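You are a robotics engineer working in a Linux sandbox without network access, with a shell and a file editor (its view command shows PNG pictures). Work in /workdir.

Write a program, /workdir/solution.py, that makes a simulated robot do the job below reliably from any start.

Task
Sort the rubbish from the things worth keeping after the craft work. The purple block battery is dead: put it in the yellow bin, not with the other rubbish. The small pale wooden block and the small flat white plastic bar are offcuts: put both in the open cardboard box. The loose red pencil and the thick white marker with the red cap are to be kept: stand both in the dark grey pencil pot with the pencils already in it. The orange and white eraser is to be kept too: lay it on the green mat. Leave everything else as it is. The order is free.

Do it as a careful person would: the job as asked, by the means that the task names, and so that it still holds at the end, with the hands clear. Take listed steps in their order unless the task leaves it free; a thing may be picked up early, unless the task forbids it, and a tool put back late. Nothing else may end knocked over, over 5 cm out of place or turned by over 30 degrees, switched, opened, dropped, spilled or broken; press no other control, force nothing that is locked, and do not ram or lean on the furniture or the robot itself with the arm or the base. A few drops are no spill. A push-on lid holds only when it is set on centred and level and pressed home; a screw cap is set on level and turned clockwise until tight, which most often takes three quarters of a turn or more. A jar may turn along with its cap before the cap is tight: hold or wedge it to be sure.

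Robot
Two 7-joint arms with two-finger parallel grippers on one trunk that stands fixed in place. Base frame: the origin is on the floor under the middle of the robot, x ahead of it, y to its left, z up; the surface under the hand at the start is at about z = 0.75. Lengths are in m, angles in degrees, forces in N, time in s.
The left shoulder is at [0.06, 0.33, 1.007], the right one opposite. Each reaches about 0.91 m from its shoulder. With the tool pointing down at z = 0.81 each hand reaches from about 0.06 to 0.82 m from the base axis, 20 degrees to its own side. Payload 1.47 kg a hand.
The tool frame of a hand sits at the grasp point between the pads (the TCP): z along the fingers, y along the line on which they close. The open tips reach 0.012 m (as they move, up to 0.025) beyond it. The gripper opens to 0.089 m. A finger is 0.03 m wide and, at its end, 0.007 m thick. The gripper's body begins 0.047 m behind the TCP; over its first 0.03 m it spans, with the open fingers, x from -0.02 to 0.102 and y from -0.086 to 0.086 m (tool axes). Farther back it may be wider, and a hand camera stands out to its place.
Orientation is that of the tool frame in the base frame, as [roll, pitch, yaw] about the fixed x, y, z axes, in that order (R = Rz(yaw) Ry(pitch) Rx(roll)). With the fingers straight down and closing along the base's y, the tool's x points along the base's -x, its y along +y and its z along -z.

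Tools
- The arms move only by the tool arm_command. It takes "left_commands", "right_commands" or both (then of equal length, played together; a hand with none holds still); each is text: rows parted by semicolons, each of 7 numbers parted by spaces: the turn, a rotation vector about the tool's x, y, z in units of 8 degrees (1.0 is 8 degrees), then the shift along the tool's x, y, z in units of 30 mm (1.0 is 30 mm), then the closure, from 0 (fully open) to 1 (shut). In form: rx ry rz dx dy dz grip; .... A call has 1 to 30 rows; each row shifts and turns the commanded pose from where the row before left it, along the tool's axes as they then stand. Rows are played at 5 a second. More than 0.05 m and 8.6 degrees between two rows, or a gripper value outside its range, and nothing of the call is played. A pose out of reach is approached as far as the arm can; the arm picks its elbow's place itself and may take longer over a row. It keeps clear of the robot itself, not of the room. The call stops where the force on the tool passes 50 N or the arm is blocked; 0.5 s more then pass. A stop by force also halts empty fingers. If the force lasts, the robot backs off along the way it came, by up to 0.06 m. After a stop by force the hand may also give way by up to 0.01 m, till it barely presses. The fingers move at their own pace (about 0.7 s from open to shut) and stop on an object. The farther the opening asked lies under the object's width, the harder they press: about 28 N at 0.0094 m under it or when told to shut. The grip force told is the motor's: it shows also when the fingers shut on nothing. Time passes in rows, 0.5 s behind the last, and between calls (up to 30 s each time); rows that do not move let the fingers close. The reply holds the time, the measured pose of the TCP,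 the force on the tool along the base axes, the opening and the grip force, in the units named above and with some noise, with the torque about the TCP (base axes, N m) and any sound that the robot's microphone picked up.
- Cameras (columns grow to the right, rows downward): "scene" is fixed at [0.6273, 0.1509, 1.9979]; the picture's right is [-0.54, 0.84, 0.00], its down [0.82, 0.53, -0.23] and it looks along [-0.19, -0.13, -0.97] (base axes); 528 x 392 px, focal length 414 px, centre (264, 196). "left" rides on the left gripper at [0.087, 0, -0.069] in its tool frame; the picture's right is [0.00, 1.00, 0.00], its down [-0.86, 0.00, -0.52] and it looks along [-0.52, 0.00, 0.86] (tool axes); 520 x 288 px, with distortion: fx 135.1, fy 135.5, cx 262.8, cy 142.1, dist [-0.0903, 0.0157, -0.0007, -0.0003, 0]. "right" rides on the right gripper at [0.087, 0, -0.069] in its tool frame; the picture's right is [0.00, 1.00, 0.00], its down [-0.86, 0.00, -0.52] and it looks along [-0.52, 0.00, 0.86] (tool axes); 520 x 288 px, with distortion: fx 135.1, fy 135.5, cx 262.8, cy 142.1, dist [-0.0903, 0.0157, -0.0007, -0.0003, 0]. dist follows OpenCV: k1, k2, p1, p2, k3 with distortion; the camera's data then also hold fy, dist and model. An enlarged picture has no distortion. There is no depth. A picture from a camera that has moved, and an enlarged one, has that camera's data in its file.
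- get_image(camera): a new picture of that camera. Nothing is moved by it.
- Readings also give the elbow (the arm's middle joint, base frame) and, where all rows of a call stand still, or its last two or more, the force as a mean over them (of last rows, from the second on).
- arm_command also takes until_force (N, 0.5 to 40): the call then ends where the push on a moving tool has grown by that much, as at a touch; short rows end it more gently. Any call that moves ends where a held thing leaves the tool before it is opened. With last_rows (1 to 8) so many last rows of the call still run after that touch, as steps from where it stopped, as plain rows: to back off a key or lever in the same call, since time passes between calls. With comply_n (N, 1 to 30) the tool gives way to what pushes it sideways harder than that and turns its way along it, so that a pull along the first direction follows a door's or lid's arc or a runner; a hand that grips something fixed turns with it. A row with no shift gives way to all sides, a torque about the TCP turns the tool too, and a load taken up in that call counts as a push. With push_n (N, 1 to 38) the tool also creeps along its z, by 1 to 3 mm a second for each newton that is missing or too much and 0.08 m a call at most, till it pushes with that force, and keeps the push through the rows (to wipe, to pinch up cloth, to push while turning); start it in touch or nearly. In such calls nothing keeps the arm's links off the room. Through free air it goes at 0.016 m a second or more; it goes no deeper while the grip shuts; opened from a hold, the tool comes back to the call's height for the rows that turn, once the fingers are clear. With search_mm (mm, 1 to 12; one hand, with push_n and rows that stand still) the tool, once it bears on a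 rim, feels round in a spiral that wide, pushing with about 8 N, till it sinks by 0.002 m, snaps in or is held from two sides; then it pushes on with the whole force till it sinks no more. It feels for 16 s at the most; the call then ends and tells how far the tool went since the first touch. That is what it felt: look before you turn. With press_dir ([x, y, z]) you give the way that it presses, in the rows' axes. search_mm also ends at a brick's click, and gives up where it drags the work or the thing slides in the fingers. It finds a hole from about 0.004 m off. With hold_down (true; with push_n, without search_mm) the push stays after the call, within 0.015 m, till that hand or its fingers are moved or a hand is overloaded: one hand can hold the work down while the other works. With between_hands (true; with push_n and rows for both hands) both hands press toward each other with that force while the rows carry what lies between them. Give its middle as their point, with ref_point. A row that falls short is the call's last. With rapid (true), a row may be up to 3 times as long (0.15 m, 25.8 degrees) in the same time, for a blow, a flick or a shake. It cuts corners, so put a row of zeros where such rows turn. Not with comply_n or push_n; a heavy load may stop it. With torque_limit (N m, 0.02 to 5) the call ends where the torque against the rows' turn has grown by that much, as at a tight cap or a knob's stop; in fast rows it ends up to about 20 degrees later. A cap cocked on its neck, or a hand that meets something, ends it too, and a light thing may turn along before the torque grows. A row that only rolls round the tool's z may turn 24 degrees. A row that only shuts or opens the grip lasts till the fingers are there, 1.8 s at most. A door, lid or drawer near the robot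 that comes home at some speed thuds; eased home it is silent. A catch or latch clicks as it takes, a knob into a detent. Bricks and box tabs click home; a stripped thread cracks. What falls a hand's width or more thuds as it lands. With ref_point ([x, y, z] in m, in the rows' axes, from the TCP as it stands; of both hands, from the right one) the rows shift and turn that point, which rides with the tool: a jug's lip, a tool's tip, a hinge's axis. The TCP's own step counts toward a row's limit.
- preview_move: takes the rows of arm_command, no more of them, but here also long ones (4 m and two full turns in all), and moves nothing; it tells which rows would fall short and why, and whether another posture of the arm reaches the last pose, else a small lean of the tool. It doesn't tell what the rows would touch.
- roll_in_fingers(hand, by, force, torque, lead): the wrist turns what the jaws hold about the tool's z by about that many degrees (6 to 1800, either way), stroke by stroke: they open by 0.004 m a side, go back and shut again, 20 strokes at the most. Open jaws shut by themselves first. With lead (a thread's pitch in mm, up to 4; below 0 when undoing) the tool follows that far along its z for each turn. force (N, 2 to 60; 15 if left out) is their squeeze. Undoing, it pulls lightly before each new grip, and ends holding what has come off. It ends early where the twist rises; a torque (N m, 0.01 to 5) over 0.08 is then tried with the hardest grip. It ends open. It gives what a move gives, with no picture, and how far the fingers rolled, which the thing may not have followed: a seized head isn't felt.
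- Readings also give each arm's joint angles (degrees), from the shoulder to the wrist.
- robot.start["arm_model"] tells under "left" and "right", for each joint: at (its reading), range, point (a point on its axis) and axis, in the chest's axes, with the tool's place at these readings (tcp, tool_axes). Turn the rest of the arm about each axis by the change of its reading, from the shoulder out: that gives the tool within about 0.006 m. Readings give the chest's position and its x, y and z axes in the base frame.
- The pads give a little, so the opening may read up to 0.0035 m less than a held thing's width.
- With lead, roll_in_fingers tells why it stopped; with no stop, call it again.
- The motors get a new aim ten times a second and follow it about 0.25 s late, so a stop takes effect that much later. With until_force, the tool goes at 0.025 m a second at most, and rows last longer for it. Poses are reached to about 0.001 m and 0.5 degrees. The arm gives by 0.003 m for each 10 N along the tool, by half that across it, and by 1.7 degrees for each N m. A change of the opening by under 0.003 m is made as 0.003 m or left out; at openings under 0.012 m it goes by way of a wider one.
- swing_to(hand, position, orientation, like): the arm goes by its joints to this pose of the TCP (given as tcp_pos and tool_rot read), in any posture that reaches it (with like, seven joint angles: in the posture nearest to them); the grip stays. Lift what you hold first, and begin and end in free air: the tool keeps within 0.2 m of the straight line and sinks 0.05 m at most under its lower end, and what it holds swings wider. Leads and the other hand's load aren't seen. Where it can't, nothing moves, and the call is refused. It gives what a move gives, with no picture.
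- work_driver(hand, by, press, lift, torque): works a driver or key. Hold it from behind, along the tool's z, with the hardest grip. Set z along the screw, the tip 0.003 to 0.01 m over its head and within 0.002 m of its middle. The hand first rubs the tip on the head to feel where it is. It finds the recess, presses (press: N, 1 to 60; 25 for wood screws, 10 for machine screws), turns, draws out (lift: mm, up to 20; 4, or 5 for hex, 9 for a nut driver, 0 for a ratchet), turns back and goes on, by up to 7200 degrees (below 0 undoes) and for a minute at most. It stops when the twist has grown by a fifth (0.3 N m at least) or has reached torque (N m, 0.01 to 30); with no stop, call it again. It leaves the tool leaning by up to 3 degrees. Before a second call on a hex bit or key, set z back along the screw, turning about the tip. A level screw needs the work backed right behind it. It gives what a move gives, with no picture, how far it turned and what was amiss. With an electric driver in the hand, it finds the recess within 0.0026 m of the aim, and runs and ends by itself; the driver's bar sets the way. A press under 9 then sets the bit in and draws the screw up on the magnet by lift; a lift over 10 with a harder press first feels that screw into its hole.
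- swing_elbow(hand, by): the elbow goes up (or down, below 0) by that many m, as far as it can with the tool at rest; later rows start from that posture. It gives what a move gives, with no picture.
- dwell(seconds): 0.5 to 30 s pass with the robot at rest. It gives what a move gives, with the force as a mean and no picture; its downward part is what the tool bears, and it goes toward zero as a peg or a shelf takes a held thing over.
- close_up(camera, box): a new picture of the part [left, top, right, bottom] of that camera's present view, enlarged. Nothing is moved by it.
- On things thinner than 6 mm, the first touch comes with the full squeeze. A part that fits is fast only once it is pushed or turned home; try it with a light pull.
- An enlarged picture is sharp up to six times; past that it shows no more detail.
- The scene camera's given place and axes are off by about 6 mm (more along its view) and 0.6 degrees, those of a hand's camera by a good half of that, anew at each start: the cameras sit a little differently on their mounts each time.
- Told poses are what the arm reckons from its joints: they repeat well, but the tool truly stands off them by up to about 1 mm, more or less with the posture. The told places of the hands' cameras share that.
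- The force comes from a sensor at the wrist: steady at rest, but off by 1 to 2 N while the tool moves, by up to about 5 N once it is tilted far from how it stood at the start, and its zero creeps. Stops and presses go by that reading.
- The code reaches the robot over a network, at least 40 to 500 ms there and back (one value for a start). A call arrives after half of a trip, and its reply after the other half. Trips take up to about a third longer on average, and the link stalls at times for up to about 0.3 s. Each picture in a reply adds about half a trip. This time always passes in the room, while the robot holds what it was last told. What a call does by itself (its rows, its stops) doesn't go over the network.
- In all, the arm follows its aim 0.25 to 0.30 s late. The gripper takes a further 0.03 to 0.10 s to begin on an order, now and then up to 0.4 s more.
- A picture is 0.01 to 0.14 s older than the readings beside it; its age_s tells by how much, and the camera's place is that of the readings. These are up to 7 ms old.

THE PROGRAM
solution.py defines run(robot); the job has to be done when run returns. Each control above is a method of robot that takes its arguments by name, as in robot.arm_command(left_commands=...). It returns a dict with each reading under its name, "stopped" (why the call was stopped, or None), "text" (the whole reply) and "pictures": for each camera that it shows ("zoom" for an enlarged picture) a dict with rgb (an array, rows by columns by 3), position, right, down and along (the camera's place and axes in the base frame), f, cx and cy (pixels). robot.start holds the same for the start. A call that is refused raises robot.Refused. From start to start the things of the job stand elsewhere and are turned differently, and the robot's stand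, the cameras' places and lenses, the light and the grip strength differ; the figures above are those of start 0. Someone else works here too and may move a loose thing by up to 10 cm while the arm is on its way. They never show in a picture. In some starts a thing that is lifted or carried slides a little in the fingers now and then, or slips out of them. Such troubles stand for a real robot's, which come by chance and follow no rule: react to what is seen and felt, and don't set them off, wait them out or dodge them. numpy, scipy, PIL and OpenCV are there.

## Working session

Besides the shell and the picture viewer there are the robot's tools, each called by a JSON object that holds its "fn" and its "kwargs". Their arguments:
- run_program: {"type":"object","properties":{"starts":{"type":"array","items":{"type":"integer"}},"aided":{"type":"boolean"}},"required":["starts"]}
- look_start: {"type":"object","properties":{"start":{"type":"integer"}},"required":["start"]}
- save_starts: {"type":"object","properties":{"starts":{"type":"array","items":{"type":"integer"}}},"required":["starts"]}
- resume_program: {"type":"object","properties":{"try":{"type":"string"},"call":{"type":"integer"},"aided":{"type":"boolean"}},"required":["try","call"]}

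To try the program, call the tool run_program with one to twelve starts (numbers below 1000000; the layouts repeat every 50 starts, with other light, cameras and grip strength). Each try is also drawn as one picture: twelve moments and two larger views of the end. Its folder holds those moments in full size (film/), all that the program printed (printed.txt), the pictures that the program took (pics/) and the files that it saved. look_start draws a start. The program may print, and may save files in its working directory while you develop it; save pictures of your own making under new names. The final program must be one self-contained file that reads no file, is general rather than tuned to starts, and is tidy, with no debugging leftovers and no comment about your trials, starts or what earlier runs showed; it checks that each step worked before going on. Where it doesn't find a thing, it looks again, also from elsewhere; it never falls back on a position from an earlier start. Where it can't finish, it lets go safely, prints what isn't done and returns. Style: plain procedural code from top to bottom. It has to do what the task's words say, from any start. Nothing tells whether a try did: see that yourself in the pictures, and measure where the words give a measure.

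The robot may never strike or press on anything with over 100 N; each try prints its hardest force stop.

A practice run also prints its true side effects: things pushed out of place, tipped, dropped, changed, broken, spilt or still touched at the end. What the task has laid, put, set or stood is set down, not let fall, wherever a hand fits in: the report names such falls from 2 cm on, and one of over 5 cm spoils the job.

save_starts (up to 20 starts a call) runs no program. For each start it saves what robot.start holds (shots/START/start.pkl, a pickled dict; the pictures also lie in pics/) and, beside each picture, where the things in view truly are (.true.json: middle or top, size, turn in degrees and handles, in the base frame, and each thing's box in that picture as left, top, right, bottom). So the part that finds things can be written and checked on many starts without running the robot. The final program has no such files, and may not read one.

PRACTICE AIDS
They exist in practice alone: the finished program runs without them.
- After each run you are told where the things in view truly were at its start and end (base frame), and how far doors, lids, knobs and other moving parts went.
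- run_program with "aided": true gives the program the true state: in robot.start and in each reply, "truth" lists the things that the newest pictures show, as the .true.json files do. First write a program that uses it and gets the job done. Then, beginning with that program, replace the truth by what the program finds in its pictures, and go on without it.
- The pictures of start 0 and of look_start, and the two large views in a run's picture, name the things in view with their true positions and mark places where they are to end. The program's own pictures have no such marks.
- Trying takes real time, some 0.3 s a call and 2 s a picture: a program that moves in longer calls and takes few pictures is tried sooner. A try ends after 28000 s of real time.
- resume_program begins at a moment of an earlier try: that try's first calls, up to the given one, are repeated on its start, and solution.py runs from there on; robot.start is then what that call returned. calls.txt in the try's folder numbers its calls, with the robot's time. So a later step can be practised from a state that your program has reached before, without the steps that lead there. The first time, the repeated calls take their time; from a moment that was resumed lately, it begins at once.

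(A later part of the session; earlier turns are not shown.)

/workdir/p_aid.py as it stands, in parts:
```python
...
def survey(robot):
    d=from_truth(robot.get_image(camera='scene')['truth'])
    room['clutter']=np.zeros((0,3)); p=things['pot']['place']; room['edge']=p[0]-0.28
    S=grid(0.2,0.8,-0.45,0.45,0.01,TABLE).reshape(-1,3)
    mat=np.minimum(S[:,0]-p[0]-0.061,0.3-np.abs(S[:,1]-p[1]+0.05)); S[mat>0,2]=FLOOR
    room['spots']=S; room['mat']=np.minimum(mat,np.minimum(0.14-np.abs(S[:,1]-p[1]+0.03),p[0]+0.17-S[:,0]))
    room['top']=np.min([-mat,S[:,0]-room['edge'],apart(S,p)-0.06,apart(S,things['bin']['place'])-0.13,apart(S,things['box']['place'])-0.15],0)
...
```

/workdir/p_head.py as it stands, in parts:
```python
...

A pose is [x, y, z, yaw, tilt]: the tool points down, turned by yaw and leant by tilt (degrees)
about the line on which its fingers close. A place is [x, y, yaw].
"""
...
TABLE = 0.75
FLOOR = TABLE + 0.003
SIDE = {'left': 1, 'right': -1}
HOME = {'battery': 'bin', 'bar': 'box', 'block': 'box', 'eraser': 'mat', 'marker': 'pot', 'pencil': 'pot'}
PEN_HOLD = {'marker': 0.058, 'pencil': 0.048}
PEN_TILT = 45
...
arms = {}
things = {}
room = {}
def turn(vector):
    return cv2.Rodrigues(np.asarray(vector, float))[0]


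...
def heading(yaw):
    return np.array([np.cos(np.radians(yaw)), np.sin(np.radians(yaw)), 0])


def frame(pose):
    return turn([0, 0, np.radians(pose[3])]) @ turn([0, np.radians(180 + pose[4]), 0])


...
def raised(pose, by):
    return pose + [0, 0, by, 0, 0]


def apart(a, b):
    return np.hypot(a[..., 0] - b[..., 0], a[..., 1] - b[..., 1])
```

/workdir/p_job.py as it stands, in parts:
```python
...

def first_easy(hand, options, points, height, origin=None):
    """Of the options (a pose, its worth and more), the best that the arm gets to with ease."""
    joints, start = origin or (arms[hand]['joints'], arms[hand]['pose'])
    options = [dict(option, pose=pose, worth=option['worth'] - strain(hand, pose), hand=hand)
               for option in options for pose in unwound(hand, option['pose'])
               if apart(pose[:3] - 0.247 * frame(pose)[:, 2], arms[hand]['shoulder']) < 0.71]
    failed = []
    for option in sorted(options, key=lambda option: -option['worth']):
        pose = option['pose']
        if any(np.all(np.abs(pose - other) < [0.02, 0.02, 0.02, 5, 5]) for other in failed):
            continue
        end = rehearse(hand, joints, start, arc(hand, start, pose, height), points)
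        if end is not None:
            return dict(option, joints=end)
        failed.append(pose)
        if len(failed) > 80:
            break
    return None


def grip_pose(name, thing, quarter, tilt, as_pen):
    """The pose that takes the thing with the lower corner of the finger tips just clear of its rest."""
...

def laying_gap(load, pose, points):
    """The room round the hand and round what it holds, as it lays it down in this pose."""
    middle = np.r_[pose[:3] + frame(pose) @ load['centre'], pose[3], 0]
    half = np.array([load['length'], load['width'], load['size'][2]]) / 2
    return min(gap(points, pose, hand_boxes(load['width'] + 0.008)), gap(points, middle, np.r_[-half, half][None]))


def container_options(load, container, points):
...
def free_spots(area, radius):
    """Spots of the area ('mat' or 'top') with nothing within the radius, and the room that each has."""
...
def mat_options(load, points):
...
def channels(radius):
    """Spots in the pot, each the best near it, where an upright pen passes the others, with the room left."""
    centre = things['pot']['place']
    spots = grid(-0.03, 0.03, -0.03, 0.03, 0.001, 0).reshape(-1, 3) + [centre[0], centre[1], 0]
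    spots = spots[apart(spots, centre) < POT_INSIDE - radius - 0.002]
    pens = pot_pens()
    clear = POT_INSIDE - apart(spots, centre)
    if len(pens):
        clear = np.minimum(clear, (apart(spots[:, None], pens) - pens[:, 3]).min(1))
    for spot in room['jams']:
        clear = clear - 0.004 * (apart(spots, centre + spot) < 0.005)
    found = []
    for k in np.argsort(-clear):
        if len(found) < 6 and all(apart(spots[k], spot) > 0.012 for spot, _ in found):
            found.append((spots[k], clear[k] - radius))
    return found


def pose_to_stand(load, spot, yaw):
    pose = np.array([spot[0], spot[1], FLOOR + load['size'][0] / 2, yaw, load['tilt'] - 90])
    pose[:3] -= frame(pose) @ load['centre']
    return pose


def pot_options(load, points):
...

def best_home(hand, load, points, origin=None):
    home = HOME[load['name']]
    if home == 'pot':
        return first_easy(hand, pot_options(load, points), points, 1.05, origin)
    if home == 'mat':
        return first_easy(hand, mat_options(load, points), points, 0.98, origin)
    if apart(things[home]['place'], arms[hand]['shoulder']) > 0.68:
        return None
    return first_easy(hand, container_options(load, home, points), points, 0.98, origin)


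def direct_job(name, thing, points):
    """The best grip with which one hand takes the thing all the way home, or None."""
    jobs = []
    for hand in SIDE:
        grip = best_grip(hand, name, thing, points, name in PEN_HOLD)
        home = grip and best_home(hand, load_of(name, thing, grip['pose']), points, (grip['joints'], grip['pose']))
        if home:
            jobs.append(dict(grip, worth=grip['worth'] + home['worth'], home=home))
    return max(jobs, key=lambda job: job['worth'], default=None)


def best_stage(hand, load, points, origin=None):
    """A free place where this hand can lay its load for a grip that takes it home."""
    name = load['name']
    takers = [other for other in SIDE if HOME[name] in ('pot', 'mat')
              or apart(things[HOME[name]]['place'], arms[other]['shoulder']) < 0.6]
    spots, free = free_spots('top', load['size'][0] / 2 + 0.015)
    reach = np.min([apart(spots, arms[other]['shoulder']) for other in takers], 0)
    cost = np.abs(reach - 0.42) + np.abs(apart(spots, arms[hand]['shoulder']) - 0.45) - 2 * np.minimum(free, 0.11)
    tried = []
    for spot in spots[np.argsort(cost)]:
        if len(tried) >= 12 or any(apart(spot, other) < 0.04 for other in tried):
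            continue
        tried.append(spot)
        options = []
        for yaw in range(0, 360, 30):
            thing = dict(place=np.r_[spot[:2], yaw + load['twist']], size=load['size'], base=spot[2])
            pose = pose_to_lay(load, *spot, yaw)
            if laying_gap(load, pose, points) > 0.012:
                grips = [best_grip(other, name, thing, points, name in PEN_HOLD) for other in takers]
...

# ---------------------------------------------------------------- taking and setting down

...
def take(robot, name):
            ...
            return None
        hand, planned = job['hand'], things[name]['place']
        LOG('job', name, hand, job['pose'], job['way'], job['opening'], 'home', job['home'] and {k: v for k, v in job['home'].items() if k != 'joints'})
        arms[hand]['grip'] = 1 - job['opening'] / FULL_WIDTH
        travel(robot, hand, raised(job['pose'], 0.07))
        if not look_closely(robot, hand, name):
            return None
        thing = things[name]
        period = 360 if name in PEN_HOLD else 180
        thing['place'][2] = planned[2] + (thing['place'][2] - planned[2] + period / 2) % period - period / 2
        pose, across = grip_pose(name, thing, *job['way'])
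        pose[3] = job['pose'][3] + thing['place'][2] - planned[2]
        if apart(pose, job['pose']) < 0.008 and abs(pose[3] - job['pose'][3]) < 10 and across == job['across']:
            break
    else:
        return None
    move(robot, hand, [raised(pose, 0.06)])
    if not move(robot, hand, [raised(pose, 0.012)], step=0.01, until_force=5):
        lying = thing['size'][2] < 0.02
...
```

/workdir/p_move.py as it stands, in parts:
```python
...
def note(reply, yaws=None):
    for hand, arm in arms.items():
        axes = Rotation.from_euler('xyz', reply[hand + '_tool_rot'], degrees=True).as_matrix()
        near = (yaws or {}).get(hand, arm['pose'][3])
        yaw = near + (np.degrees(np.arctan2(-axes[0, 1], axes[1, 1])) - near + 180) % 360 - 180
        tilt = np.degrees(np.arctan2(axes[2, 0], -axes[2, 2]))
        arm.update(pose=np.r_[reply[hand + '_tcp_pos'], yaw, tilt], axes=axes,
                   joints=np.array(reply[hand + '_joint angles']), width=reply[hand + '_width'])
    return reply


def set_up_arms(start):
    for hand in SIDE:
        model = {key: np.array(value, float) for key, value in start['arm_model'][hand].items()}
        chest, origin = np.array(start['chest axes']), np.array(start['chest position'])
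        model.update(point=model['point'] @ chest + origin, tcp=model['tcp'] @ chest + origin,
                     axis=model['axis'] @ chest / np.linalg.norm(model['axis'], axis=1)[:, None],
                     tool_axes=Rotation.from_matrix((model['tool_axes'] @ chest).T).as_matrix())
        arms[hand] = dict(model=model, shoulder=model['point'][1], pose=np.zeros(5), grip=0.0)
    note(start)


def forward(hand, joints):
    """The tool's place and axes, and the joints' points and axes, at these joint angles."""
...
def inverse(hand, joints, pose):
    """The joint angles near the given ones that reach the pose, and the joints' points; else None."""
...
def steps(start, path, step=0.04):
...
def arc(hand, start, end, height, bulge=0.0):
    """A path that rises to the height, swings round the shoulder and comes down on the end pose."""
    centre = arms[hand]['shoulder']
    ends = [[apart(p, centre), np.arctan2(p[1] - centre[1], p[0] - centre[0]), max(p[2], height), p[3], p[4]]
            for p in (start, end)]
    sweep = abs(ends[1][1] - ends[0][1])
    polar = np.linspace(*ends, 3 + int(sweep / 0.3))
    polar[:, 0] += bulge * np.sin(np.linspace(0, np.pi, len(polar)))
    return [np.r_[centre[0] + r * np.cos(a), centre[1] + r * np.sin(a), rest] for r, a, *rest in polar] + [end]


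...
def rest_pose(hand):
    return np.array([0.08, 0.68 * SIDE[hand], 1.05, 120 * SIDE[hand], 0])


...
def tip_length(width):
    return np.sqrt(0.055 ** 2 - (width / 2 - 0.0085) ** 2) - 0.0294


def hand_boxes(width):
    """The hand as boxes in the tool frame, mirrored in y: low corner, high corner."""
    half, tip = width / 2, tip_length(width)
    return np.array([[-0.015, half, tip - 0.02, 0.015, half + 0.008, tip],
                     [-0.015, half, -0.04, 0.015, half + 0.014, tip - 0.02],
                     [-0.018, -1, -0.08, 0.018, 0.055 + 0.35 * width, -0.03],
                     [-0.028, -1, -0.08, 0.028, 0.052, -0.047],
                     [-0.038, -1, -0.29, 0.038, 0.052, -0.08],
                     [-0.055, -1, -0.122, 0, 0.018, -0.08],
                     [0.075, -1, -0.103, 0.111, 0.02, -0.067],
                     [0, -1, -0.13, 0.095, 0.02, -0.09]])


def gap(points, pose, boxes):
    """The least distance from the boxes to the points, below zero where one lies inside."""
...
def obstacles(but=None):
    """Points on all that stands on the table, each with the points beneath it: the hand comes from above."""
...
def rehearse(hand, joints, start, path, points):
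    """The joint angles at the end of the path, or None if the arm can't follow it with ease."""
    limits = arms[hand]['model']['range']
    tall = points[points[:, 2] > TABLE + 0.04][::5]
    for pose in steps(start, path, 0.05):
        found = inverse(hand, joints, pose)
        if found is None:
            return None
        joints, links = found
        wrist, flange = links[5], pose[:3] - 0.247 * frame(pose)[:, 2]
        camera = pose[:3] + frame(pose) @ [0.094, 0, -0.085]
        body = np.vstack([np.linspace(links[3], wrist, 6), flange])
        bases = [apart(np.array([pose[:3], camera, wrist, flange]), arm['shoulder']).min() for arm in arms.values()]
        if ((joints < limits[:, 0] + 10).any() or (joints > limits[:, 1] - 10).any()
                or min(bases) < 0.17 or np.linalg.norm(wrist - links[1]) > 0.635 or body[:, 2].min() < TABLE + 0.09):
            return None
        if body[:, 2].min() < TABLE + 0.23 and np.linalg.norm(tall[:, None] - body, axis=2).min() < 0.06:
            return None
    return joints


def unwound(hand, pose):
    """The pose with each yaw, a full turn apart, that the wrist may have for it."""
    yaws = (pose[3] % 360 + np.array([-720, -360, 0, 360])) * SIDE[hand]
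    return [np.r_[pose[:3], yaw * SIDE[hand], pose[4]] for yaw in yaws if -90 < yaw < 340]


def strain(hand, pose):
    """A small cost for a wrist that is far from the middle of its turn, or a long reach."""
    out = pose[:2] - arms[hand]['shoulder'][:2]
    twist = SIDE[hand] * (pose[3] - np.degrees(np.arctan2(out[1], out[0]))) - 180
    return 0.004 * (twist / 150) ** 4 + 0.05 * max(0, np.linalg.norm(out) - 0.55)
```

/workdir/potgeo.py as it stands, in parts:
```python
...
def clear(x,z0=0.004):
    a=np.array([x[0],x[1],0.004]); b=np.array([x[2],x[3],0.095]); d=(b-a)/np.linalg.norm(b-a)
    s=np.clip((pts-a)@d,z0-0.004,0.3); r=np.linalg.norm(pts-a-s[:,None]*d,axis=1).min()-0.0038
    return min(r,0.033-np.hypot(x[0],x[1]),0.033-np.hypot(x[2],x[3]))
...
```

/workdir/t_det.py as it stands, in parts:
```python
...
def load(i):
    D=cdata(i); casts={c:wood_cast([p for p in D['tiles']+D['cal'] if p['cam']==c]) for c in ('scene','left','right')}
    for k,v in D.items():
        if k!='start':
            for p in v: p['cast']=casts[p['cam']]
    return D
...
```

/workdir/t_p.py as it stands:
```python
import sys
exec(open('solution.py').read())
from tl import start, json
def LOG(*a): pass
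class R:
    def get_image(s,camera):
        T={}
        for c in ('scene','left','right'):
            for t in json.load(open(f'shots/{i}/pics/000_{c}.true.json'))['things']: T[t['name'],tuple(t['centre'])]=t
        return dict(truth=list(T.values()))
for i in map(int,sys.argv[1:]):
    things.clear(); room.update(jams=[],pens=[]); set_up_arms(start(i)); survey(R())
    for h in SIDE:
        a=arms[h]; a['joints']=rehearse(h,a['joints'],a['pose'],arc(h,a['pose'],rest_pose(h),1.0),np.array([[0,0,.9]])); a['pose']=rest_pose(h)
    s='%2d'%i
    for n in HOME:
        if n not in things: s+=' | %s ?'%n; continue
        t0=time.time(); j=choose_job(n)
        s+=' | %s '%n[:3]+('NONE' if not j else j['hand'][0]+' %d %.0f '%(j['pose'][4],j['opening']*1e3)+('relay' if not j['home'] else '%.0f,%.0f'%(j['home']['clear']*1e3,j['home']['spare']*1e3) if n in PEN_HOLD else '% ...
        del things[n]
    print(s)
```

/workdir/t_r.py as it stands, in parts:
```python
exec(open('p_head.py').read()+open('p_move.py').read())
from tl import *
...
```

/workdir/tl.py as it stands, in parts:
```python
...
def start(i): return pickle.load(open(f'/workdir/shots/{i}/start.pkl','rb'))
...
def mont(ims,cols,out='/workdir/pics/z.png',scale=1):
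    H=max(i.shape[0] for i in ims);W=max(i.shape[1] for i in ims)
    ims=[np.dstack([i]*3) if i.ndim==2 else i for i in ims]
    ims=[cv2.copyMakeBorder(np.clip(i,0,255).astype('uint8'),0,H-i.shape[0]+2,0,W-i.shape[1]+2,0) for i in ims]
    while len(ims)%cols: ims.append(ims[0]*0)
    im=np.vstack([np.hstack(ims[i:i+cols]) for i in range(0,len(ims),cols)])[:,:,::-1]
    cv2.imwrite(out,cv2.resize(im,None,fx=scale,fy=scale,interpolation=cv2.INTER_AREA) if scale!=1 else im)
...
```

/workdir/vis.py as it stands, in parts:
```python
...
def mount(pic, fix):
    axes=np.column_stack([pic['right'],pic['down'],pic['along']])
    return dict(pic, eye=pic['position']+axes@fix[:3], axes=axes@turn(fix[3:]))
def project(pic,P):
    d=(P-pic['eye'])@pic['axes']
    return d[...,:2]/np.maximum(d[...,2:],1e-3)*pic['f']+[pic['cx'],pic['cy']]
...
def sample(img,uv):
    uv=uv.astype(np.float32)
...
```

```bash
cd /workdir && cat > t_q.py <<'E'
import sys
src=open('t_p.py').read().split('for i in map')[0]
exec(src)
def why(hand,joints,start,path,points):
    limits = arms[hand]['model']['range']
    tall = points[points[:, 2] > TABLE + 0.04][::5]
    P=steps(start, path, 0.05)
    for k,pose in enumerate(P):
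        found = inverse(hand, joints, pose)
        w='@%d/%d'%(k+1,len(P))
        if found is None: return 'ik'+w
        joints, links = found
        wrist, flange = links[5], pose[:3] - 0.247 * frame(pose)[:, 2]
        camera = pose[:3] + frame(pose) @ [0.094, 0, -0.085]
        body = np.vstack([np.linspace(links[3], wrist, 6), flange])
        bases = [apart(np.array([pose[:3], camera, wrist, flange]), arm['shoulder']).min() for arm in arms.values()]
        if ((joints < limits[:, 0] + 10).any() or (joints > limits[:, 1] - 10).any()): return 'lim%s'%np.round(joints)+w
        if min(bases) < 0.17: return 'base%.2f'%min(bases)+w
        if np.linalg.norm(wrist - links[1]) > 0.635: return 'far'+w
        if body[:, 2].min() < TABLE + 0.09: return 'low'+w
        if body[:, 2].min() < TABLE + 0.23 and np.linalg.norm(tall[:, None] - body, axis=2).min() < 0.06: return 'hit'+w
    return 'ok%s'%np.round(joints)
for a_ in sys.argv[1:]:
    i,n=a_.split(':'); i=int(i)
    things.clear(); room.update(jams=[],pens=[]); set_up_arms(start(i)); survey(R())
    for h in SIDE:
        a=arms[h]; a['joints']=rehearse(h,a['joints'],a['pose'],arc(h,a['pose'],rest_pose(h),1.0),np.array([[0,0,.9]])); a['pose']=rest_pose(h)
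    for m in HOME:
        if m==n: break
        things.pop(m,None)
    pts=obstacles(n); print(i,n,things[n]['place'],'pot',things['pot']['place'])
    for h in SIDE:
      for way in ([(0,45,True)] if n in PEN_HOLD else [(0,0,False),(2,0,False)]):
        p,ac=grip_pose(n,things[n],*way)
        for p in unwound(h,p): print('  ',h,p,'gap %.3f'%gap(pts,p,hand_boxes(ac+0.012)),why(h,arms[h]['joints'],arms[h]['pose'],arc(h,arms[h]['pose'],p,0.98),pts))
q=arms['left']['joints'].copy()
for j in range(0,60,6):
    q[3]=j; P=forward('left',q)[2]; print(j,round(np.linalg.norm(P[5]-P[1]),3),end='; ')
E
python3 t_q.py 0:pencil 1:marker 1:pencil 2:marker 2:pencil 3:block 4:eraser 4:pencil 5:marker 5:pencil 6:marker 6:pencil 7:eraser 7:pencil 2>&1 | cut -c1-150
```

```text
0 pencil [  0.38    0.158 147.   ] pot [  0.53   0.1  -90.  ]
   left [  0.3336   0.1882   0.7796 147.      45.    ] gap 0.025 base0.15@14/22
   right [   0.3336    0.1882    0.7796 -213.       45.    ] gap 0.025 base0.14@31/36
1 marker [ 0.499 -0.106 65.   ] pot [  0.48   0.1  -90.  ]
   left [ 0.5267 -0.0467  0.7797 65.     45.    ] gap -0.010 hit@31/31
   right [   0.5267   -0.0467    0.7797 -295.       45.    ] gap -0.010 far@32/38
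   right [ 0.5267 -0.0467  0.7797 65.     45.    ] gap -0.010 lim[  12.   -4.  -62.  107.   -1.   88. -166.]@11/38
1 pencil [  0.33    0.255 132.   ] pot [  0.48   0.1  -90.  ]
   left [  0.293    0.2961   0.7796 132.      45.    ] gap 0.010 base0.17@12/20
   right [   0.293     0.2961    0.7796 -228.       45.    ] gap 0.010 far@33/41
2 marker [ 0.51 -0.16 22.  ] pot [  0.53   0.1  -90.  ]
   left [ 0.5707 -0.1355  0.7797 22.     45.    ] gap 0.025 far@19/35
   right [   0.5707   -0.1355    0.7797 -338.       45.    ] gap 0.025 far@30/38
   right [ 0.5707 -0.1355  0.7797 22.     45.    ] gap 0.025 far@21/30
2 pencil [  0.336   0.097 133.   ] pot [  0.53   0.1  -90.  ]
   left [  0.2982   0.1375   0.7796 133.      45.    ] gap 0.025 base0.16@15/24
   right [   0.2982    0.1375    0.7796 -227.       45.    ] gap 0.025 base0.14@29/34
3 block [ 0.485  0.152 13.   ] pot [  0.53   0.05 -90.  ]
   left [ 0.485   0.152   0.7766 13.      0.    ] gap -0.003 lim[  69.   25.  -46.  129.   30.   37. -166.]@25/25
   left [  0.485    0.152    0.7766 193.       0.    ] gap -0.003 ok[ 31.  17.  -8. 131.   5.  32.  32.]
   right [ 0.485   0.152   0.7766 13.      0.    ] gap -0.003 lim[ 166.  -44. -110.   78.  -41.   86. -122.]@26/36
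   right [   0.485     0.152     0.7766 -167.        0.    ] gap -0.003 ok[ 75.  54. -38.  80.  35.  59.  17.]
4 eraser [   0.357   -0.184 -129.   ] pot [  0.58   0.05 -90.  ]
   left [  0.357   -0.184    0.7765 231.       0.    ] gap 0.025 ok[ 72.  38. -14.  97.  12.  46. 104.]
   left [ 0.357  -0.184   0.7765 51.      0.    ] gap 0.025 ok[ 91.  45. -38.  96.  34.  52. -89.]
   right [   0.357    -0.184     0.7765 -129.        0.    ] gap 0.025 ok[ 30.  -2.  -4. 157.  -0.  25. -25.]
   right [   0.357    -0.184     0.7765 -309.        0.    ] gap 0.025 ok[-19.  -3.  47. 157.   6.  25. 151.]
   right [ 0.357  -0.184   0.7765 51.      0.    ] gap 0.025 lim[  65.  -43.  -46.  137.  -30.   78. -167.]@21/30
4 pencil [  0.359   0.113 -37.   ] pot [  0.58   0.05 -90.  ]
   left [  0.4032   0.0797   0.7796 -37.      45.    ] gap -0.014 lim[ 166.  -52. -105.   77.  -28.  125. -148.]@27/33
   left [  0.4032   0.0797   0.7796 323.      45.    ] gap -0.014 lim[ -5.  25.  48.  91. -29. 112. 166.]@33/42
   right [  0.4032   0.0797   0.7796 -37.      45.    ] gap -0.014 lim[ 165.  -63. -119.  103.  -12.   54. -101.]@32/32
5 marker [ 0.512 -0.059 84.   ] pot [  0.53   0.1  -90.  ]
   left [ 0.5188  0.0061  0.7797 84.     45.    ] gap -0.030 ok[ 149.  -53. -122.  120.    6.   19.  -91.]
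   right [   0.5188    0.0061    0.7797 -276.       45.    ] gap -0.030 ik@28/33
   right [ 0.5188  0.0061  0.7797 84.     45.    ] gap -0.030 lim[ 121.  -46. -103.   76.  -38.  116. -165.]@22/42
5 pencil [ 0.315  0.159 -9.   ] pot [  0.53   0.1  -90.  ]
   left [ 0.3697  0.1503  0.7796 -9.     45.    ] gap -0.038 ok[ 152.  -52. -121.  109.  -24.   87. -141.]
   right [ 0.3697  0.1503  0.7796 -9.     45.    ] gap -0.038 lim[ 165.  -54. -108.   71.  -13.   98. -105.]@25/34
6 marker [   0.38    -0.147 -169.   ] pot [  0.53   0.1  -90.  ]
   left [  0.3157  -0.1595   0.7797 191.      45.    ] gap 0.025 base0.16@30/35
   right [   0.3157   -0.1595    0.7797 -169.       45.    ] gap 0.025 base0.16@13/24
6 pencil [ 0.367  0.187 -8.   ] pot [  0.53   0.1  -90.  ]
   left [ 0.4218  0.1793  0.7796 -8.     45.    ] gap -0.038 hit@30/30
   right [ 0.4218  0.1793  0.7796 -8.     45.    ] gap -0.038 lim[ 168.  -58. -114.   52.  -18.  107. -110.]@24/36
7 eraser [  0.468  -0.015 176.   ] pot [  0.58   0.05 -90.  ]
   left [  0.468   -0.015    0.7765 176.       0.    ] gap 0.001 ok[ 46.  28.  -6. 113.   4.  39.  33.]
   left [ 0.468  -0.015   0.7765 -4.      0.    ] gap 0.025 ok[  70.   32.  -31.  112.   24.   42. -160.]
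   right [   0.468    -0.015     0.7765 -184.        0.    ] gap 0.001 ok[ 54.  26. -17. 118.  12.  38.  33.]
   right [ 0.468  -0.015   0.7765 -4.      0.    ] gap 0.025 lim[ 167.  -41. -125.  115.  -45.   49. -108.]@30/30
7 pencil [  0.392  -0.202 -21.   ] pot [  0.58   0.05 -90.  ]
   left [  0.4437  -0.2218   0.7796 -21.      45.    ] gap -0.015 far@20/37
   left [  0.4437  -0.2218   0.7796 339.      45.    ] gap -0.015 ik@24/38
   right [  0.4437  -0.2218   0.7796 -21.      45.    ] gap -0.015 ok[ 132.  -63. -115.  104.  -26.   86. -127.]
0 0.636; 6 0.642; 12 0.646; 18 0.648; 24 0.649; 30 0.648; 36 0.645; 42 0.64; 48 0.633; 54 0.625; 
```

```bash
cd /workdir && python3 - <<'E'
import re
def sub(f,a,b,n=1):
    s=open(f).read(); assert a in s,(f,a); open(f,'w').write(s.replace(a,b) if n==0 else s.replace(a,b,n))
sub('p_head.py','''A pose is [x, y, z, yaw, tilt]: the tool points down, turned by yaw and leant by tilt (degrees)
about the line on which its fingers close. A place is [x, y, yaw].''','''A pose is [x, y, z, yaw, tilt, roll] in m and degrees: the tool points down, is turned by yaw, and
is leant by tilt about the line on which its fingers close and by roll across it. A place is [x, y, yaw].''')
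sub('p_head.py','''    return turn([0, 0, np.radians(pose[3])]) @ turn([0, np.radians(180 + pose[4]), 0])''','''    yaw, tilt, roll = np.radians(pose[3:])
    return turn([0, 0, yaw]) @ turn([0, np.pi + tilt, 0]) @ turn([roll, 0, 0])''')
sub('p_head.py','[0, 0, by, 0, 0]','[0, 0, by, 0, 0, 0]')
sub('p_move.py','''        near = (yaws or {}).get(hand, arm['pose'][3])
        yaw = near + (np.degrees(np.arctan2(-axes[0, 1], axes[1, 1])) - near + 180) % 360 - 180
        tilt = np.degrees(np.arctan2(axes[2, 0], -axes[2, 2]))
        arm.update(pose=np.r_[reply[hand + '_tcp_pos'], yaw, tilt], axes=axes,''','''        yaw, tilt, roll = Rotation.from_matrix(np.diag([-1, 1, -1]) @ axes).as_euler('ZYX', degrees=True)
        yaw = nearest_turn(-yaw, (yaws or {}).get(hand, arm['pose'][3]))
        arm.update(pose=np.r_[reply[hand + '_tcp_pos'], yaw, tilt, roll], axes=axes,''')
sub('p_head.py','''def frame(pose):''','''def nearest_turn(yaw, near, period=360):
    return near + (yaw - near + period / 2) % period - period / 2


def frame(pose):''')
sub('p_move.py','np.zeros(5)','np.zeros(6)')
sub('p_move.py','max(p[2], height), p[3], p[4]]','max(p[2], height), *p[3:]]')
sub('p_move.py','120 * SIDE[hand], 0]','120 * SIDE[hand], 0, 0]')
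sub('p_move.py','yaw * SIDE[hand], pose[4]]','yaw * SIDE[hand], pose[4:]]')
sub('p_move.py','or min(bases) < 0.17 or np.linalg.norm(wrist - links[1]) > 0.635 or','or min(bases) < 0.17 or np.linalg.norm(wrist - links[1]) > 0.638 or abs(joints[2]) > 100 or')
s=open('p_job.py').read()
a=s.index('def first_easy'); b=s.index('def laying_gap')
s=s[:a]+'''def easy(hand, options, points, height, origin=None):
    """Yield the options (a pose, its worth and more) that the arm gets to with ease, the best first."""
    origin = origin or arms[hand]
    options = [dict(option, pose=pose, worth=option['worth'] - strain(hand, pose), hand=hand)
               for option in options for pose in unwound(hand, option['pose'])
               if apart(pose[:3] - 0.247 * frame(pose)[:, 2], arms[hand]['shoulder']) < 0.71]
    tried = np.zeros((0, 6))
    for option in sorted(options, key=lambda option: -option['worth']):
        pose = option['pose']
        if len(tried) < 80 and not (np.abs(tried - pose) < [0.02, 0.02, 0.02, 5, 5, 5]).all(1).any():
            tried = np.vstack([tried, pose])
            joints = rehearse(hand, origin['joints'], origin['pose'], arc(hand, origin['pose'], pose, height), points)
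            if joints is not None:
                yield dict(option, joints=joints)


def grip_pose(thing, quarter, tilt, roll, along):
    """The pose that takes the thing with the lowest corner of the finger tips just clear of its rest."""
    length, width, height = thing['size']
    across = length if quarter % 2 else width
    pose = np.array([0, 0, 0, thing['place'][2] + 90 * quarter, tilt, roll])
    corner = frame(pose) @ [-0.015 * np.sign(tilt), 0, tip_length(across)]
    level = thing['base'] + max(0.001 + (across / 2 + 0.012) * abs(np.sin(np.radians(roll))), height - 0.019)
    pose[:3] = np.r_[thing['place'][:2], level] + along * heading(pose[3]) - corner
    return pose, across


def grips(hand, name, thing, points, to_stand):
    """Yield the ways to take the thing, the best first. A pen that is to stand is taken aslant by its top end."""
    length, width, height = thing['size']
    if to_stand:
        ways = [((0, PEN_TILT, 0, PEN_HOLD[name]), 0)]
    else:
        ways = [((quarter, tilt, roll, shift - 0.008 * np.sign(tilt)), 4e-4 * abs(tilt) + 7e-4 * abs(roll) + 0.3 * abs(shift))
                for quarter in range(4) for tilt in (0, 15, -15, 30, -30) for roll in (0, 10, -10, 20, -20)
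                for shift in ((0, length / 4, -length / 4) if quarter % 2 == 0 and length > 0.04 else (0,))]
    near = points[apart(points, thing['place']) < 0.35]
    options = []
    for way, cost in ways:
        pose, across = grip_pose(thing, *way)
        if across < 0.065 and (across + 0.012) * abs(np.sin(np.radians(way[2]))) < height:
            for play in (0.022, 0.012):
                clear = gap(near, pose, hand_boxes(across + play))
                if clear > (0.006 if to_stand else 0.001):
                    worth = min(clear, 0.012) + play / 6 - cost - (0.02 if across > 0.03 else 0)
                    options.append(dict(pose=pose, worth=worth, across=across, opening=across + play, way=way))
    return easy(hand, options, points, 0.98)


def load_of(name, thing, pose):
    """How the thing sits in a hand that took it in this pose."""
    length, width, height = thing['size']
    across = abs(np.sin(np.radians(thing['place'][2] - pose[3]))) > 0.7
    centre = (np.r_[thing['place'][:2], thing['base'] + height / 2] - pose[:3]) @ frame(pose) * [1, 0, 1]
    return dict(name=name, size=thing['size'], centre=centre, tilt=pose[4], twist=thing['place'][2] - pose[3],
                width=length if across else width, length=width if across else length)


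def pose_to_lay(load, x, y, base, yaw):
    pose = np.array([x, y, base + load['size'][2] / 2, yaw, load['tilt'], 0])
    pose[:3] -= frame(pose) @ load['centre']
    return pose


'''+s[b:]
s=s.replace("pose[3], 0]\n    half","pose[3], 0, 0]\n    half").replace("load['tilt'] - 90])","load['tilt'] - 90, 0])").replace("POT_INSIDE - radius - 0.002","POT_INSIDE - radius - 0.0005")
a=s.index('def best_home'); b=s.index('# ---------------------------------------------------------------- taking')
s=s[:a]+'''def best_home(hand, load, points, origin=None):
    home = HOME[load['name']]
    if home == 'pot':
        return next(easy(hand, pot_options(load, points), points, 1.05, origin), None)
    if home == 'mat':
        return next(easy(hand, mat_options(load, points), points, 0.98, origin), None)
    return next(easy(hand, container_options(load, home, points), points, 0.98, origin), None)


def takers(name):
    """The hands that reach the thing's home."""
    return [hand for hand in SIDE if HOME[name] == 'mat' or apart(things[HOME[name]]['place'], arms[hand]['shoulder']) < 0.75]


def direct_job(name, thing, points):
    """The best grip with which one hand takes the thing all the way home, or None."""
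    jobs = []
    for hand in takers(name):
        tried = set()
        for grip in grips(hand, name, thing, points, name in PEN_HOLD):
            if len(tried) < 3 and (grip['way'][1], grip['across']) not in tried:
                tried.add((grip['way'][1], grip['across']))
                home = best_home(hand, load_of(name, thing, grip['pose']), points, grip)
                if home:
                    jobs.append(dict(grip, worth=grip['worth'] + home['worth'], home=home))
                    break
    return max(jobs, key=lambda job: job['worth'], default=None)


def best_stage(hand, load, points, origin=None):
    """A free place where this hand can lay its load for a grip that takes it home."""
    name = load['name']
    taker = min(takers(name) or [hand], key=lambda other: apart(things.get(HOME[name], things['pot'])['place'], arms[other]['shoulder']))
    spots, free = free_spots('top', load['size'][0] / 2 + 0.015)
    cost = sum(np.abs(apart(spots, arms[other]['shoulder']) - 0.42) for other in (hand, taker)) - 2 * np.minimum(free, 0.11)
    tried = []
    for spot in spots[np.argsort(cost)]:
        if len(tried) >= 12 or any(apart(spot, other) < 0.04 for other in tried):
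            continue
        tried.append(spot)
        options = []
        for yaw in range(0, 360, 15 if name in PEN_HOLD else 45):
            thing = dict(place=np.r_[spot[:2], yaw + load['twist']], size=load['size'], base=spot[2])
            pose = pose_to_lay(load, *spot, yaw)
            if laying_gap(load, pose, points) > 0.012:
                for other in takers(name):
                    grip = next(grips(other, name, thing, points, name in PEN_HOLD), None)
                    options += [dict(pose=pose, worth=grip['worth'])] if grip else []
        for stage in easy(hand, options, points, 0.98, origin):
            return stage
    return None


def choose_job(name):
    thing, points = things[name], obstacles(name)
    job = direct_job(name, thing, points)
    if job:
        return job
    choices = [next(grips(hand, name, thing, points, False), None) for hand in SIDE]
    for grip in sorted(filter(None, choices), key=lambda grip: -grip['worth']):
        if best_stage(grip['hand'], load_of(name, thing, grip['pose']), points, grip):
            return dict(grip, home=None)
    return None


'''+s[b:]
s=s.replace("""        period = 360 if name in PEN_HOLD else 180
        thing['place'][2] = planned[2] + (thing['place'][2] - planned[2] + period / 2) % period - period / 2
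        pose, across = grip_pose(name, thing, *job['way'])""","""        thing['place'][2] = nearest_turn(thing['place'][2], planned[2], 360 if name in PEN_HOLD else 180)
        pose, across = grip_pose(thing, *job['way'])""")
open('p_job.py','w').write(s)
sub('p_aid.py',"np.minimum(0.14-np.abs(S[:,1]-p[1]+0.03),p[0]+0.17-S[:,0])","np.minimum(S[:,1]-p[1]+0.16,p[0]+0.16-S[:,0])")
E
cat p_head.py p_aid.py p_move.py p_job.py p_dev.py > solution.py; python3 t_p.py 0 1 2 3 4 5 6 7 8 9 10 11
```

```text
 0 | bat r 0 48 17 3s | bar l 15 38 13 4s | blo l 0 40 16 4s | era l 0 44 -19 3s | mar r 45 42 3,-4 3s | pen l 0 30 relay 3s
 1 | bat r 0 48 18 3s | bar l 0 38 16 4s | blo l 0 40 16 4s | era l 0 44 -15 5s | mar r 0 42 relay 2s | pen l 0 30 relay 2s
 2 | bat r 0 48 18 3s | bar l 0 38 16 3s | blo l 0 40 16 4s | era l 0 44 -19 1s | mar r 0 42 relay 1s | pen l 0 30 relay 1s
 3 | bat r 0 40 18 4s | bar l 0 38 16 5s | blo l 0 30 16 5s | era r 0 44 -22 3s | mar r 0 42 relay 1s | pen r 0 30 relay 2s
 4 | bat r 0 48 18 4s | bar l 0 38 15 5s | blo l 0 30 15 19s | era l 0 44 -24 4s | mar r 0 42 relay 2s | pen l 0 20 relay 2s
 5 | bat r 0 40 18 12s | bar l 0 38 8 5s | blo l 0 40 16 5s | era l 0 44 -19 3s | mar r 0 42 relay 3s | pen l 0 30 relay 2s
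 6 | bat r 0 48 18 3s | bar l 0 38 16 4s | blo l 0 40 16 5s | era l 0 44 -19 2s | mar r 0 42 relay 2s | pen l 0 30 relay 2s
 7 | bat r 0 40 18 3s | bar l 0 38 16 4s | blo l 0 40 15 10s | era l 0 44 -24 5s | mar r 0 42 relay 1s | pen r 0 30 relay 2s
 8 | bat r 0 38 18 4s | bar l 0 38 14 4s | blo l 0 30 15 5s | era l 0 44 -19 3s | mar r 0 42 relay 1s | pen r 0 30 relay 1s
 9 | bat r 0 40 18 2s | bar l 0 38 14 3s | blo l 0 40 16 3s | era l 0 44 -24 3s | mar l 45 42 0,-2 2s | pen l 0 30 relay 3s
10 | bat r 30 40 6 3s | bar l 0 38 14 3s | blo l 0 40 16 3s | era r 0 44 -23 2s | mar r 0 42 relay 1s | pen l 0 30 relay 2s
11 | bat r 0 40 18 2s | bar l 0 38 16 3s | blo l -15 40 13 3s | era l 0 44 -15 2s | mar l 45 42 0,-2 2s | pen r 45 30 -1,4 2s<string>:207: RuntimeWarning: invalid value encountered in sqrt
```

```bash
cd /workdir && python3 - <<'E'
s=open('t_q.py').read().split('for a_ in')[0]
s=s.replace("> 0.635","> 0.638").replace("        if min(bases)","        if abs(joints[2])>100: return 'j3%s'%np.round(joints)+w\n        if min(bases)")
s+='''
def prep(i_):
    global i; i=i_
    things.clear(); room.update(jams=[],pens=[]); set_up_arms(start(i)); survey(R())
    for h in SIDE:
        a=arms[h]; a['joints']=rehearse(h,a['joints'],a['pose'],arc(h,a['pose'],rest_pose(h),1.0),np.array([[0,0,.9]])); a['pose']=rest_pose(h)
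'''
open('t_q.py','w').write(s)
E
cat > t_q2.py <<'E'
exec(open('t_q.py').read())
prep(0); n='bar'; pts=obstacles(n)
for h in ['left']:
  for way in [(0,0,0,0),(2,0,0,0)]:
    p,ac=grip_pose(things[n],*way)
    for p in unwound(h,p): print('  ',h,p,'gap %.3f'%gap(pts,p,hand_boxes(ac+0.012)),why(h,arms[h]['joints'],arms[h]['pose'],arc(h,arms[h]['pose'],p,0.98),pts))
for n in ('marker','pencil'):
 for PT in (45,55):
  pts=obstacles(n); p,_=grip_pose(things[n],0,PT,0,PEN_HOLD[n]); L=load_of(n,things[n],p); O=pot_options(L,pts)
  print(n,PT)
  for k in range(0,len(O),60):
    print('%16s %4.1f'%(np.round((O[k]['spot'][:2]-things['pot']['place'][:2])*1e3),O[k]['spare']*1e3),''.join('-' if o['clear']<0 else '%d'%min(9,o['clear']*1e3) for o in O[k:k+60]))
  if n=='marker':
   for h in SIDE:
    s=''
    for o in O[:60]:
        r=[why(h,arms[h]['joints'],arms[h]['pose'],arc(h,arms[h]['pose'],p,1.05),pts)[:2] for p in unwound(h,o['pose'])]
        s+='#' if 'ok' in r else r[0][0]
    print('%21s'%h,s)
E
python3 t_q2.py
```

```text
   left [  0.65     0.25     0.7796 270.       0.       0.    ] gap 0.025 j3[  74.  -11. -101.  107.  -12.   72.    2.]@13/27
   left [ 0.65    0.25    0.7796 90.      0.      0.    ] gap 0.025 j3[ 119.  -41. -101.   89.  -41.   83.  -66.]@18/26
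marker 45
       [18. 14.] -2.1 -----------------------------------0------------------------
     [-21.   7.] -2.4 ---------0--------------------------------------------------
     [  6. -21.] -3.8 -------------12210------------------------------------------
         [1. 0.] -4.6 -----220----------------------------------------------------
       [-5. 22.] -5.2 -------------------------------------------00---------------
     [-13. -14.] -5.4 ---143200---------------------------------------------------
                 left #################ififfiifiiffifffffffff########lllll########
                right ######ll######fffffffffffffffiiiiffiiifffififfiiiifff#######
marker 55
       [18. 14.] -2.1 -------14310--------------------2220----------------1-------
     [-21.   7.] -2.4 ----------10010-------0---0032100---------------------------
     [  6. -21.] -3.8 -------------14320-----------------------------1122210------
         [1. 0.] -4.6 ---0342300--0001210-------0-------000------230--------110---
       [-5. 22.] -5.2 ------------001---143210-------------------000--------------
     [-13. -14.] -5.4 ---144321-----------------------011---13430-----------------
                 left ##################fifififfiiffffffff###########lll########jj
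                right #####lll#########fffifffffffffiiiifffffifffffffffffff#######
pencil 45
     [-23.   9.]  4.3 -----0------------------------------------------------------
       [19. 16.]  3.8 ------------------------------------------------------------
     [  7. -24.]  2.0 ------------------------------------------------------------
       [-7. 26.]  1.0 ------------------------------------------------------------
         [1. 0.]  0.9 ------2-----------------------------------------------------
     [-13. -14.]  0.1 -----0------------------------------------------------------
pencil 55
     [-23.   9.]  4.3 -----0------------------------------------------------------
       [19. 16.]  3.8 ---------1--0-----------------------------------------------
     [  7. -24.]  2.0 ------------------------------------------------------------
       [-7. 26.]  1.0 -------------00---------------------------------------------
         [1. 0.]  0.9 ------30----------------------------------------------------
     [-13. -14.]  0.1 -----0------------------------------------------------------
```

```bash
cd /workdir && ls runs/00[3-6]_start0 runs/00[3-6]_start0/pics pics | grep -v json | tr '\n' ' '; cat runs/006_start0/calls.txt | cut -c1-100 | head -40
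```

```text
pics: a.png b.png m0.png m1.png z.png  runs/003_start0: calls.txt film film.png pics printed.txt solution.py  runs/003_start0/pics: 000_left.png 000_right.png 000_scene.png 001_zoom.png 002_zoom.png 003_zoom.png 004_zoom.png 005_zoom.png 006_zoom.png 007_zoom.png 008_zoom.png 009_zoom.png 010_zoom.png  runs/004_start0: calls.txt film film.png pics printed.txt solution.py  runs/004_start0/pics: 000_left.png 000_right.png 000_scene.png 056_zoom.png 059_zoom.png 061_zoom.png 062_left.png 063_scene.png  runs/005_start0: calls.txt film film.png pics printed.txt solution.py  runs/005_start0/pics: 000_left.png 000_right.png 000_scene.png 012_zoom.png 022_zoom.png 031_zoom.png 032_zoom.png 035_zoom.png 037_zoom.png 043_zoom.png 044_zoom.png 050_zoom.png 064_zoom.png 065_zoom.png 067_zoom.png 070_zoom.png 075_zoom.png 076_zoom.png  runs/006_start0: calls.txt film film.png hand.pkl pics printed.txt solution.py  runs/006_start0/pics: 000_left.png 000_right.png 000_scene.png 005_zoom.png 008_zoom.png 010_zoom.png 012_zoom.png 015_zoom.png 1 2.6 s arm_command
2 9.3 s arm_command
3 13.9 s arm_command
4 14.1 s close_up
5 15.6 s arm_command
6 15.8 s close_up
7 16.9 s arm_command
8 17.0 s close_up
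9 20.1 s arm_command
10 20.3 s close_up
11 22.0 s arm_command
12 22.1 s close_up
```

```bash
cd /workdir && cat > t_h.py <<'E'
import pickle; from tl import *; from vis import *
H=pickle.load(open('runs/006_start0/hand.pkl','rb')); print(type(H),len(H)); 
e=H[0]; print([type(x) for x in e] if not isinstance(e,dict) else list(e))
E
python3 t_h.py; tail -22 runs/006_start0/solution.py
```

```text
<class 'list'> 5
[<class 'numpy.ndarray'>, <class 'numpy.ndarray'>, <class 'dict'>]
    S[h+'g']=g
    r=note(robot.arm_command(**{h+'_commands':'0 0 0 0 0 0 %.4f'%g}))
    print(h,'grip',w,r[h+'_width'],r[h+'_finger_force'],r[h+'_ft_force'])
    return r
def zoom(robot,cam,p,half):
    c=robot.start['pictures'][cam]
    if cam=='scene': d=np.array(p)-c['position']; v=np.array([d@c['right'],d@c['down'],d@c['along']]); W,H=528,392
    else:
        t,R=pose(cam); d=R.T@(np.array(p)-t)-[0.087,0,-0.069]; v=np.array([d[1],d@[-.856,0,-.517],d@[-.517,0,.856]]); W,H=520,288
    u,w=c['cx']+c['f']*v[0]/v[2],c['cy']+c['f']*v[1]/v[2]; r=half*c['f']/v[2]
    return robot.close_up(camera=cam,box=[int(max(0,u-r*W/H)),int(max(0,w-r)),int(min(W,u+r*W/H)),int(min(H,w+r))])['pictures']['zoom']
import pickle
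def run(robot):
    init(robot); out=[]
    move(robot,'left',[[0.25,0.55,1.1,40,0]])
    move(robot,'right',[[0.5,-0.1,1.1,-270,0],[0.55,0.1,1.1,-270,-90]])
    def shot():
        t,R=pose('right'); out.append((t,R,zoom(robot,'scene',t-0.11*R[:,2],0.17)))
    shot(); grip(robot,'right',0.018); shot(); grip(robot,'right',0.04); shot()
    for k in range(2):
        note(robot.arm_command(right_commands=';'.join(['0 0 0.9375 0 0 0 0.8']*12))); shot()
    pickle.dump(out,open('hand.pkl','wb'))
```

```bash
cd /workdir && cat > t_h.py <<'E'
import pickle; from tl import *; from vis import *
H=pickle.load(open('runs/006_start0/hand.pkl','rb'))
x=pickle.load(open('cal.pkl','rb'))[0]
ims=[]
for k in (1,3,4):
    t,R,p=H[k]; p=mount(p,x[:6])
    a,z=np.meshgrid(np.arange(-0.09,0.12,0.0004),np.arange(-0.14,0.04,0.0004))
    ax=R[:,1] if abs(R[2,1])<0.5 else R[:,0]
    G=t+a[...,None]*ax+z[...,None]*R[:,2]
    im=sample(p['rgb'],project(p,G)).astype(float); im=255*(im/255)**0.55
    for v in np.arange(-0.08,0.12,0.02): im[::4,int((v+0.09)/0.0004)]=(255,0,0) if abs(v)>1e-6 else (0,255,0)
    for v in np.arange(-0.12,0.04,0.02): im[int((v+0.14)/0.0004),::4]=(255,0,0) if abs(v)>1e-6 else (0,255,0)
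    ims.append(im)
mont(ims,3)
E
python3 t_h.py
```

```text
(no output)
```

View /workdir/pics/z.png

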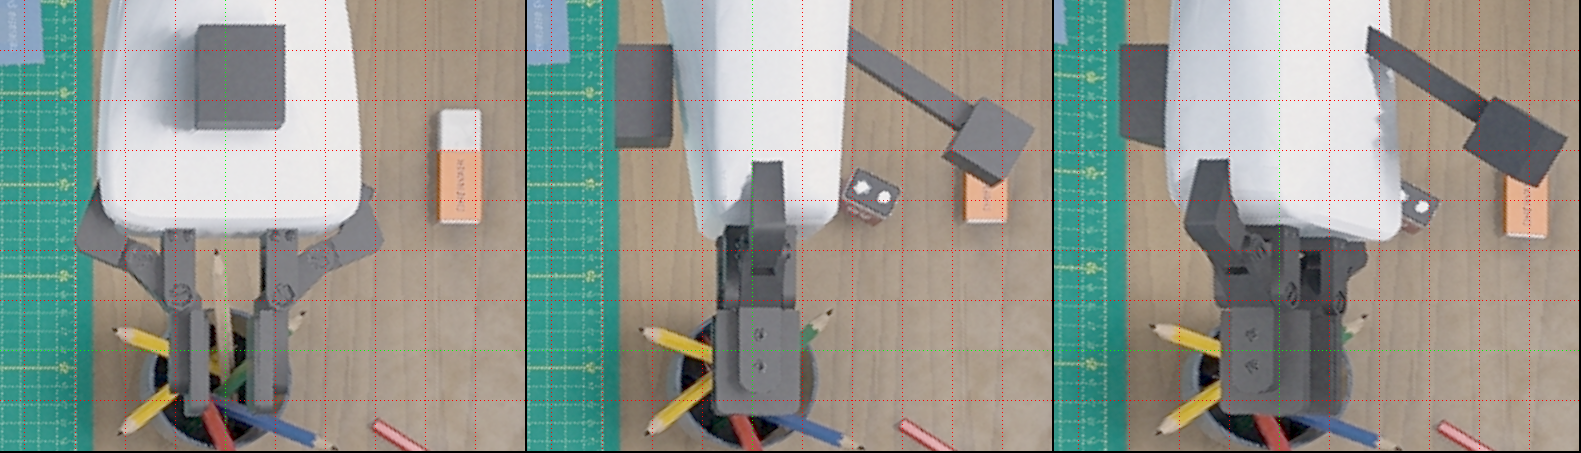

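```bash
cd /workdir && cat > ed.py <<'E'
def sub(f,a,b,n=1):
    s=open(f).read(); assert a in s,(f,a); open(f,'w').write(s.replace(a,b) if n==0 else s.replace(a,b,n))
def between(f,a,b,new):
    s=open(f).read(); i=s.index(a); j=s.index(b,i+1) if b else len(s); open(f,'w').write(s[:i]+new+s[j:])
E
python3 - <<'E'
from ed import *
between('p_move.py','    return np.array([[-0.015, half','                     [-0.038, -1','''    return np.array([[-0.015, half, tip - 0.042, 0.015, half + 0.007, tip],
                     [-0.008, half, tip - 0.045, 0.008, half + 0.015, tip - 0.008],
                     [-0.016, -1, -0.05, 0.016, half + 0.02, tip - 0.042],
                     [-0.008, -1, -0.05, 0.008, half + 0.034, tip - 0.054],
                     [-0.008, -1, -0.075, 0.008, 0.055 + 0.35 * width, tip - 0.061],
                     [-0.025, -1, -0.08, 0.025, 0.052, -0.047],
''')
sub('p_move.py',' or abs(joints[2]) > 100 or',' or links[3, 2] < 1.05 or')
sub('t_q.py',"if abs(joints[2])>100","if links[3,2]<1.05")
sub('t_q2.py',"for PT in (45,55):\n","for PT,DR in ((45,0),(55,0),(45,.014),(55,.014)):\n  FLOOR=0.753+DR\n")
sub('t_q2.py',"if n=='marker':","if n=='marker' and DR==0:")
E
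cat p_head.py p_aid.py p_move.py p_job.py p_dev.py > solution.py; python3 t_q2.py
```

```text
   left [  0.65     0.25     0.7796 270.       0.       0.    ] gap 0.025 ok[ 153.  -47. -137.   95.  -38.   54.  121.]
   left [ 0.65    0.25    0.7796 90.      0.      0.    ] gap 0.025 ok[ 143.  -59. -119.   93.  -56.   64.  -51.]
marker 45
       [18. 14.] -2.1 ------010---------------------------------------------------
     [-21.   7.] -2.4 ------------------------------------------------------------
     [  6. -21.] -3.8 ------------------------------------------------------------
         [1. 0.] -4.6 ------------------------------------------------------------
       [-5. 22.] -5.2 ------------------------------------------------------------
     [-13. -14.] -5.4 ---1320-----------------------------------------------------
                 left #################ififfiifiiffifffffffff#####################
                right ######ll######fffffffffffffffiiiiffiiifffififfiiiifff#######
marker 55
       [18. 14.] -2.1 ----1234221-0-----------------------------------------------
     [-21.   7.] -2.4 ---------013430---------124421101---------------------------
     [  6. -21.] -3.8 --------------------------------------------01133311110-----
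         [1. 0.] -4.6 ---043332---02322210----111-------01210----021--------2221--
       [-5. 22.] -5.2 -------------02323455320-------------------10---------------
     [-13. -14.] -5.4 ---14220-------------------------0134155540-----------------
                 left ##################fifififfiiffffffff########################
                right #####lll#########fffifffffffffiiiifffffifffffffffffff#######
marker 45
       [18. 14.] -2.1 1112337965544320--------------------------------01112----001
     [-21.   7.] -2.4 ------0134556521-11111234687654433211-----------------------
     [  6. -21.] -3.8 0--------------------------------------000023553333454433220
         [1. 0.] -4.6 -13788884---01233321----0010------1110----123431----11210---
       [-5. 22.] -5.2 ----------02457867766662-------------------120--------------
     [-13. -14.] -5.4 ---147531------------------000003413556667730----011--------
marker 55
       [18. 14.] -2.1 33246899976554320---------------0001-----------0122234432333
     [-21.   7.] -2.4 -----002455568653333334579999755555420----------------------
     [  6. -21.] -3.8 1------------14431----------01221000-11110246899998666533322
         [1. 0.] -4.6 347999997446899899841345999522442249888531389973347888898874
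       [-5. 22.] -5.2 ---------023568999999985211110-------------1320-------------
     [-13. -14.] -5.4 --12586530--------113432011111134689999999964345554310------
pencil 45
     [-23.   9.]  4.3 ------------------------------------------------------------
       [19. 16.]  3.8 ------------------------------------------------------------
     [  7. -24.]  2.0 ------------------------------------------------------------
       [-7. 26.]  1.0 ------------------------------------------------------------
         [1. 0.]  0.9 ------------------------------------------------------------
     [-13. -14.]  0.1 -----0------------------------------------------------------
pencil 55
     [-23.   9.]  4.3 -----------------------0--1---------------------------------
       [19. 16.]  3.8 -------24100------------------------------------------------
     [  7. -24.]  2.0 --------------------------------------------------0100------
       [-7. 26.]  1.0 --------------10-1------------------------------------------
         [1. 0.]  0.9 ------------------------------------------------------------
     [-13. -14.]  0.1 -----0------------------------------------2-----------------
pencil 45
     [-23.   9.]  4.3 ---00-------1------000----00--------------------------------
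       [19. 16.]  3.8 --0--2535221111---------------------------------------------
     [  7. -24.]  2.0 ----------------------------------------------2-------------
       [-7. 26.]  1.0 ----------0111121121----------------------------------------
         [1. 0.]  0.9 --1---20----------------------------------------------------
     [-13. -14.]  0.1 -----10---------------------------------0211----------------
pencil 55
     [-23.   9.]  4.3 ---01121--0140----0113469999975332110-----------------------
       [19. 16.]  3.8 0135589999664432----------------------------0------1--------
     [  7. -24.]  2.0 10---------------------------------------1356678889654433101
       [-7. 26.]  1.0 ----------024678998776541---0-------------------------------
         [1. 0.]  0.9 23544566541--0122210-----0000----01100---11211221--012221---
     [-13. -14.]  0.1 -----20----------------------13564476897999530---122210-----
```

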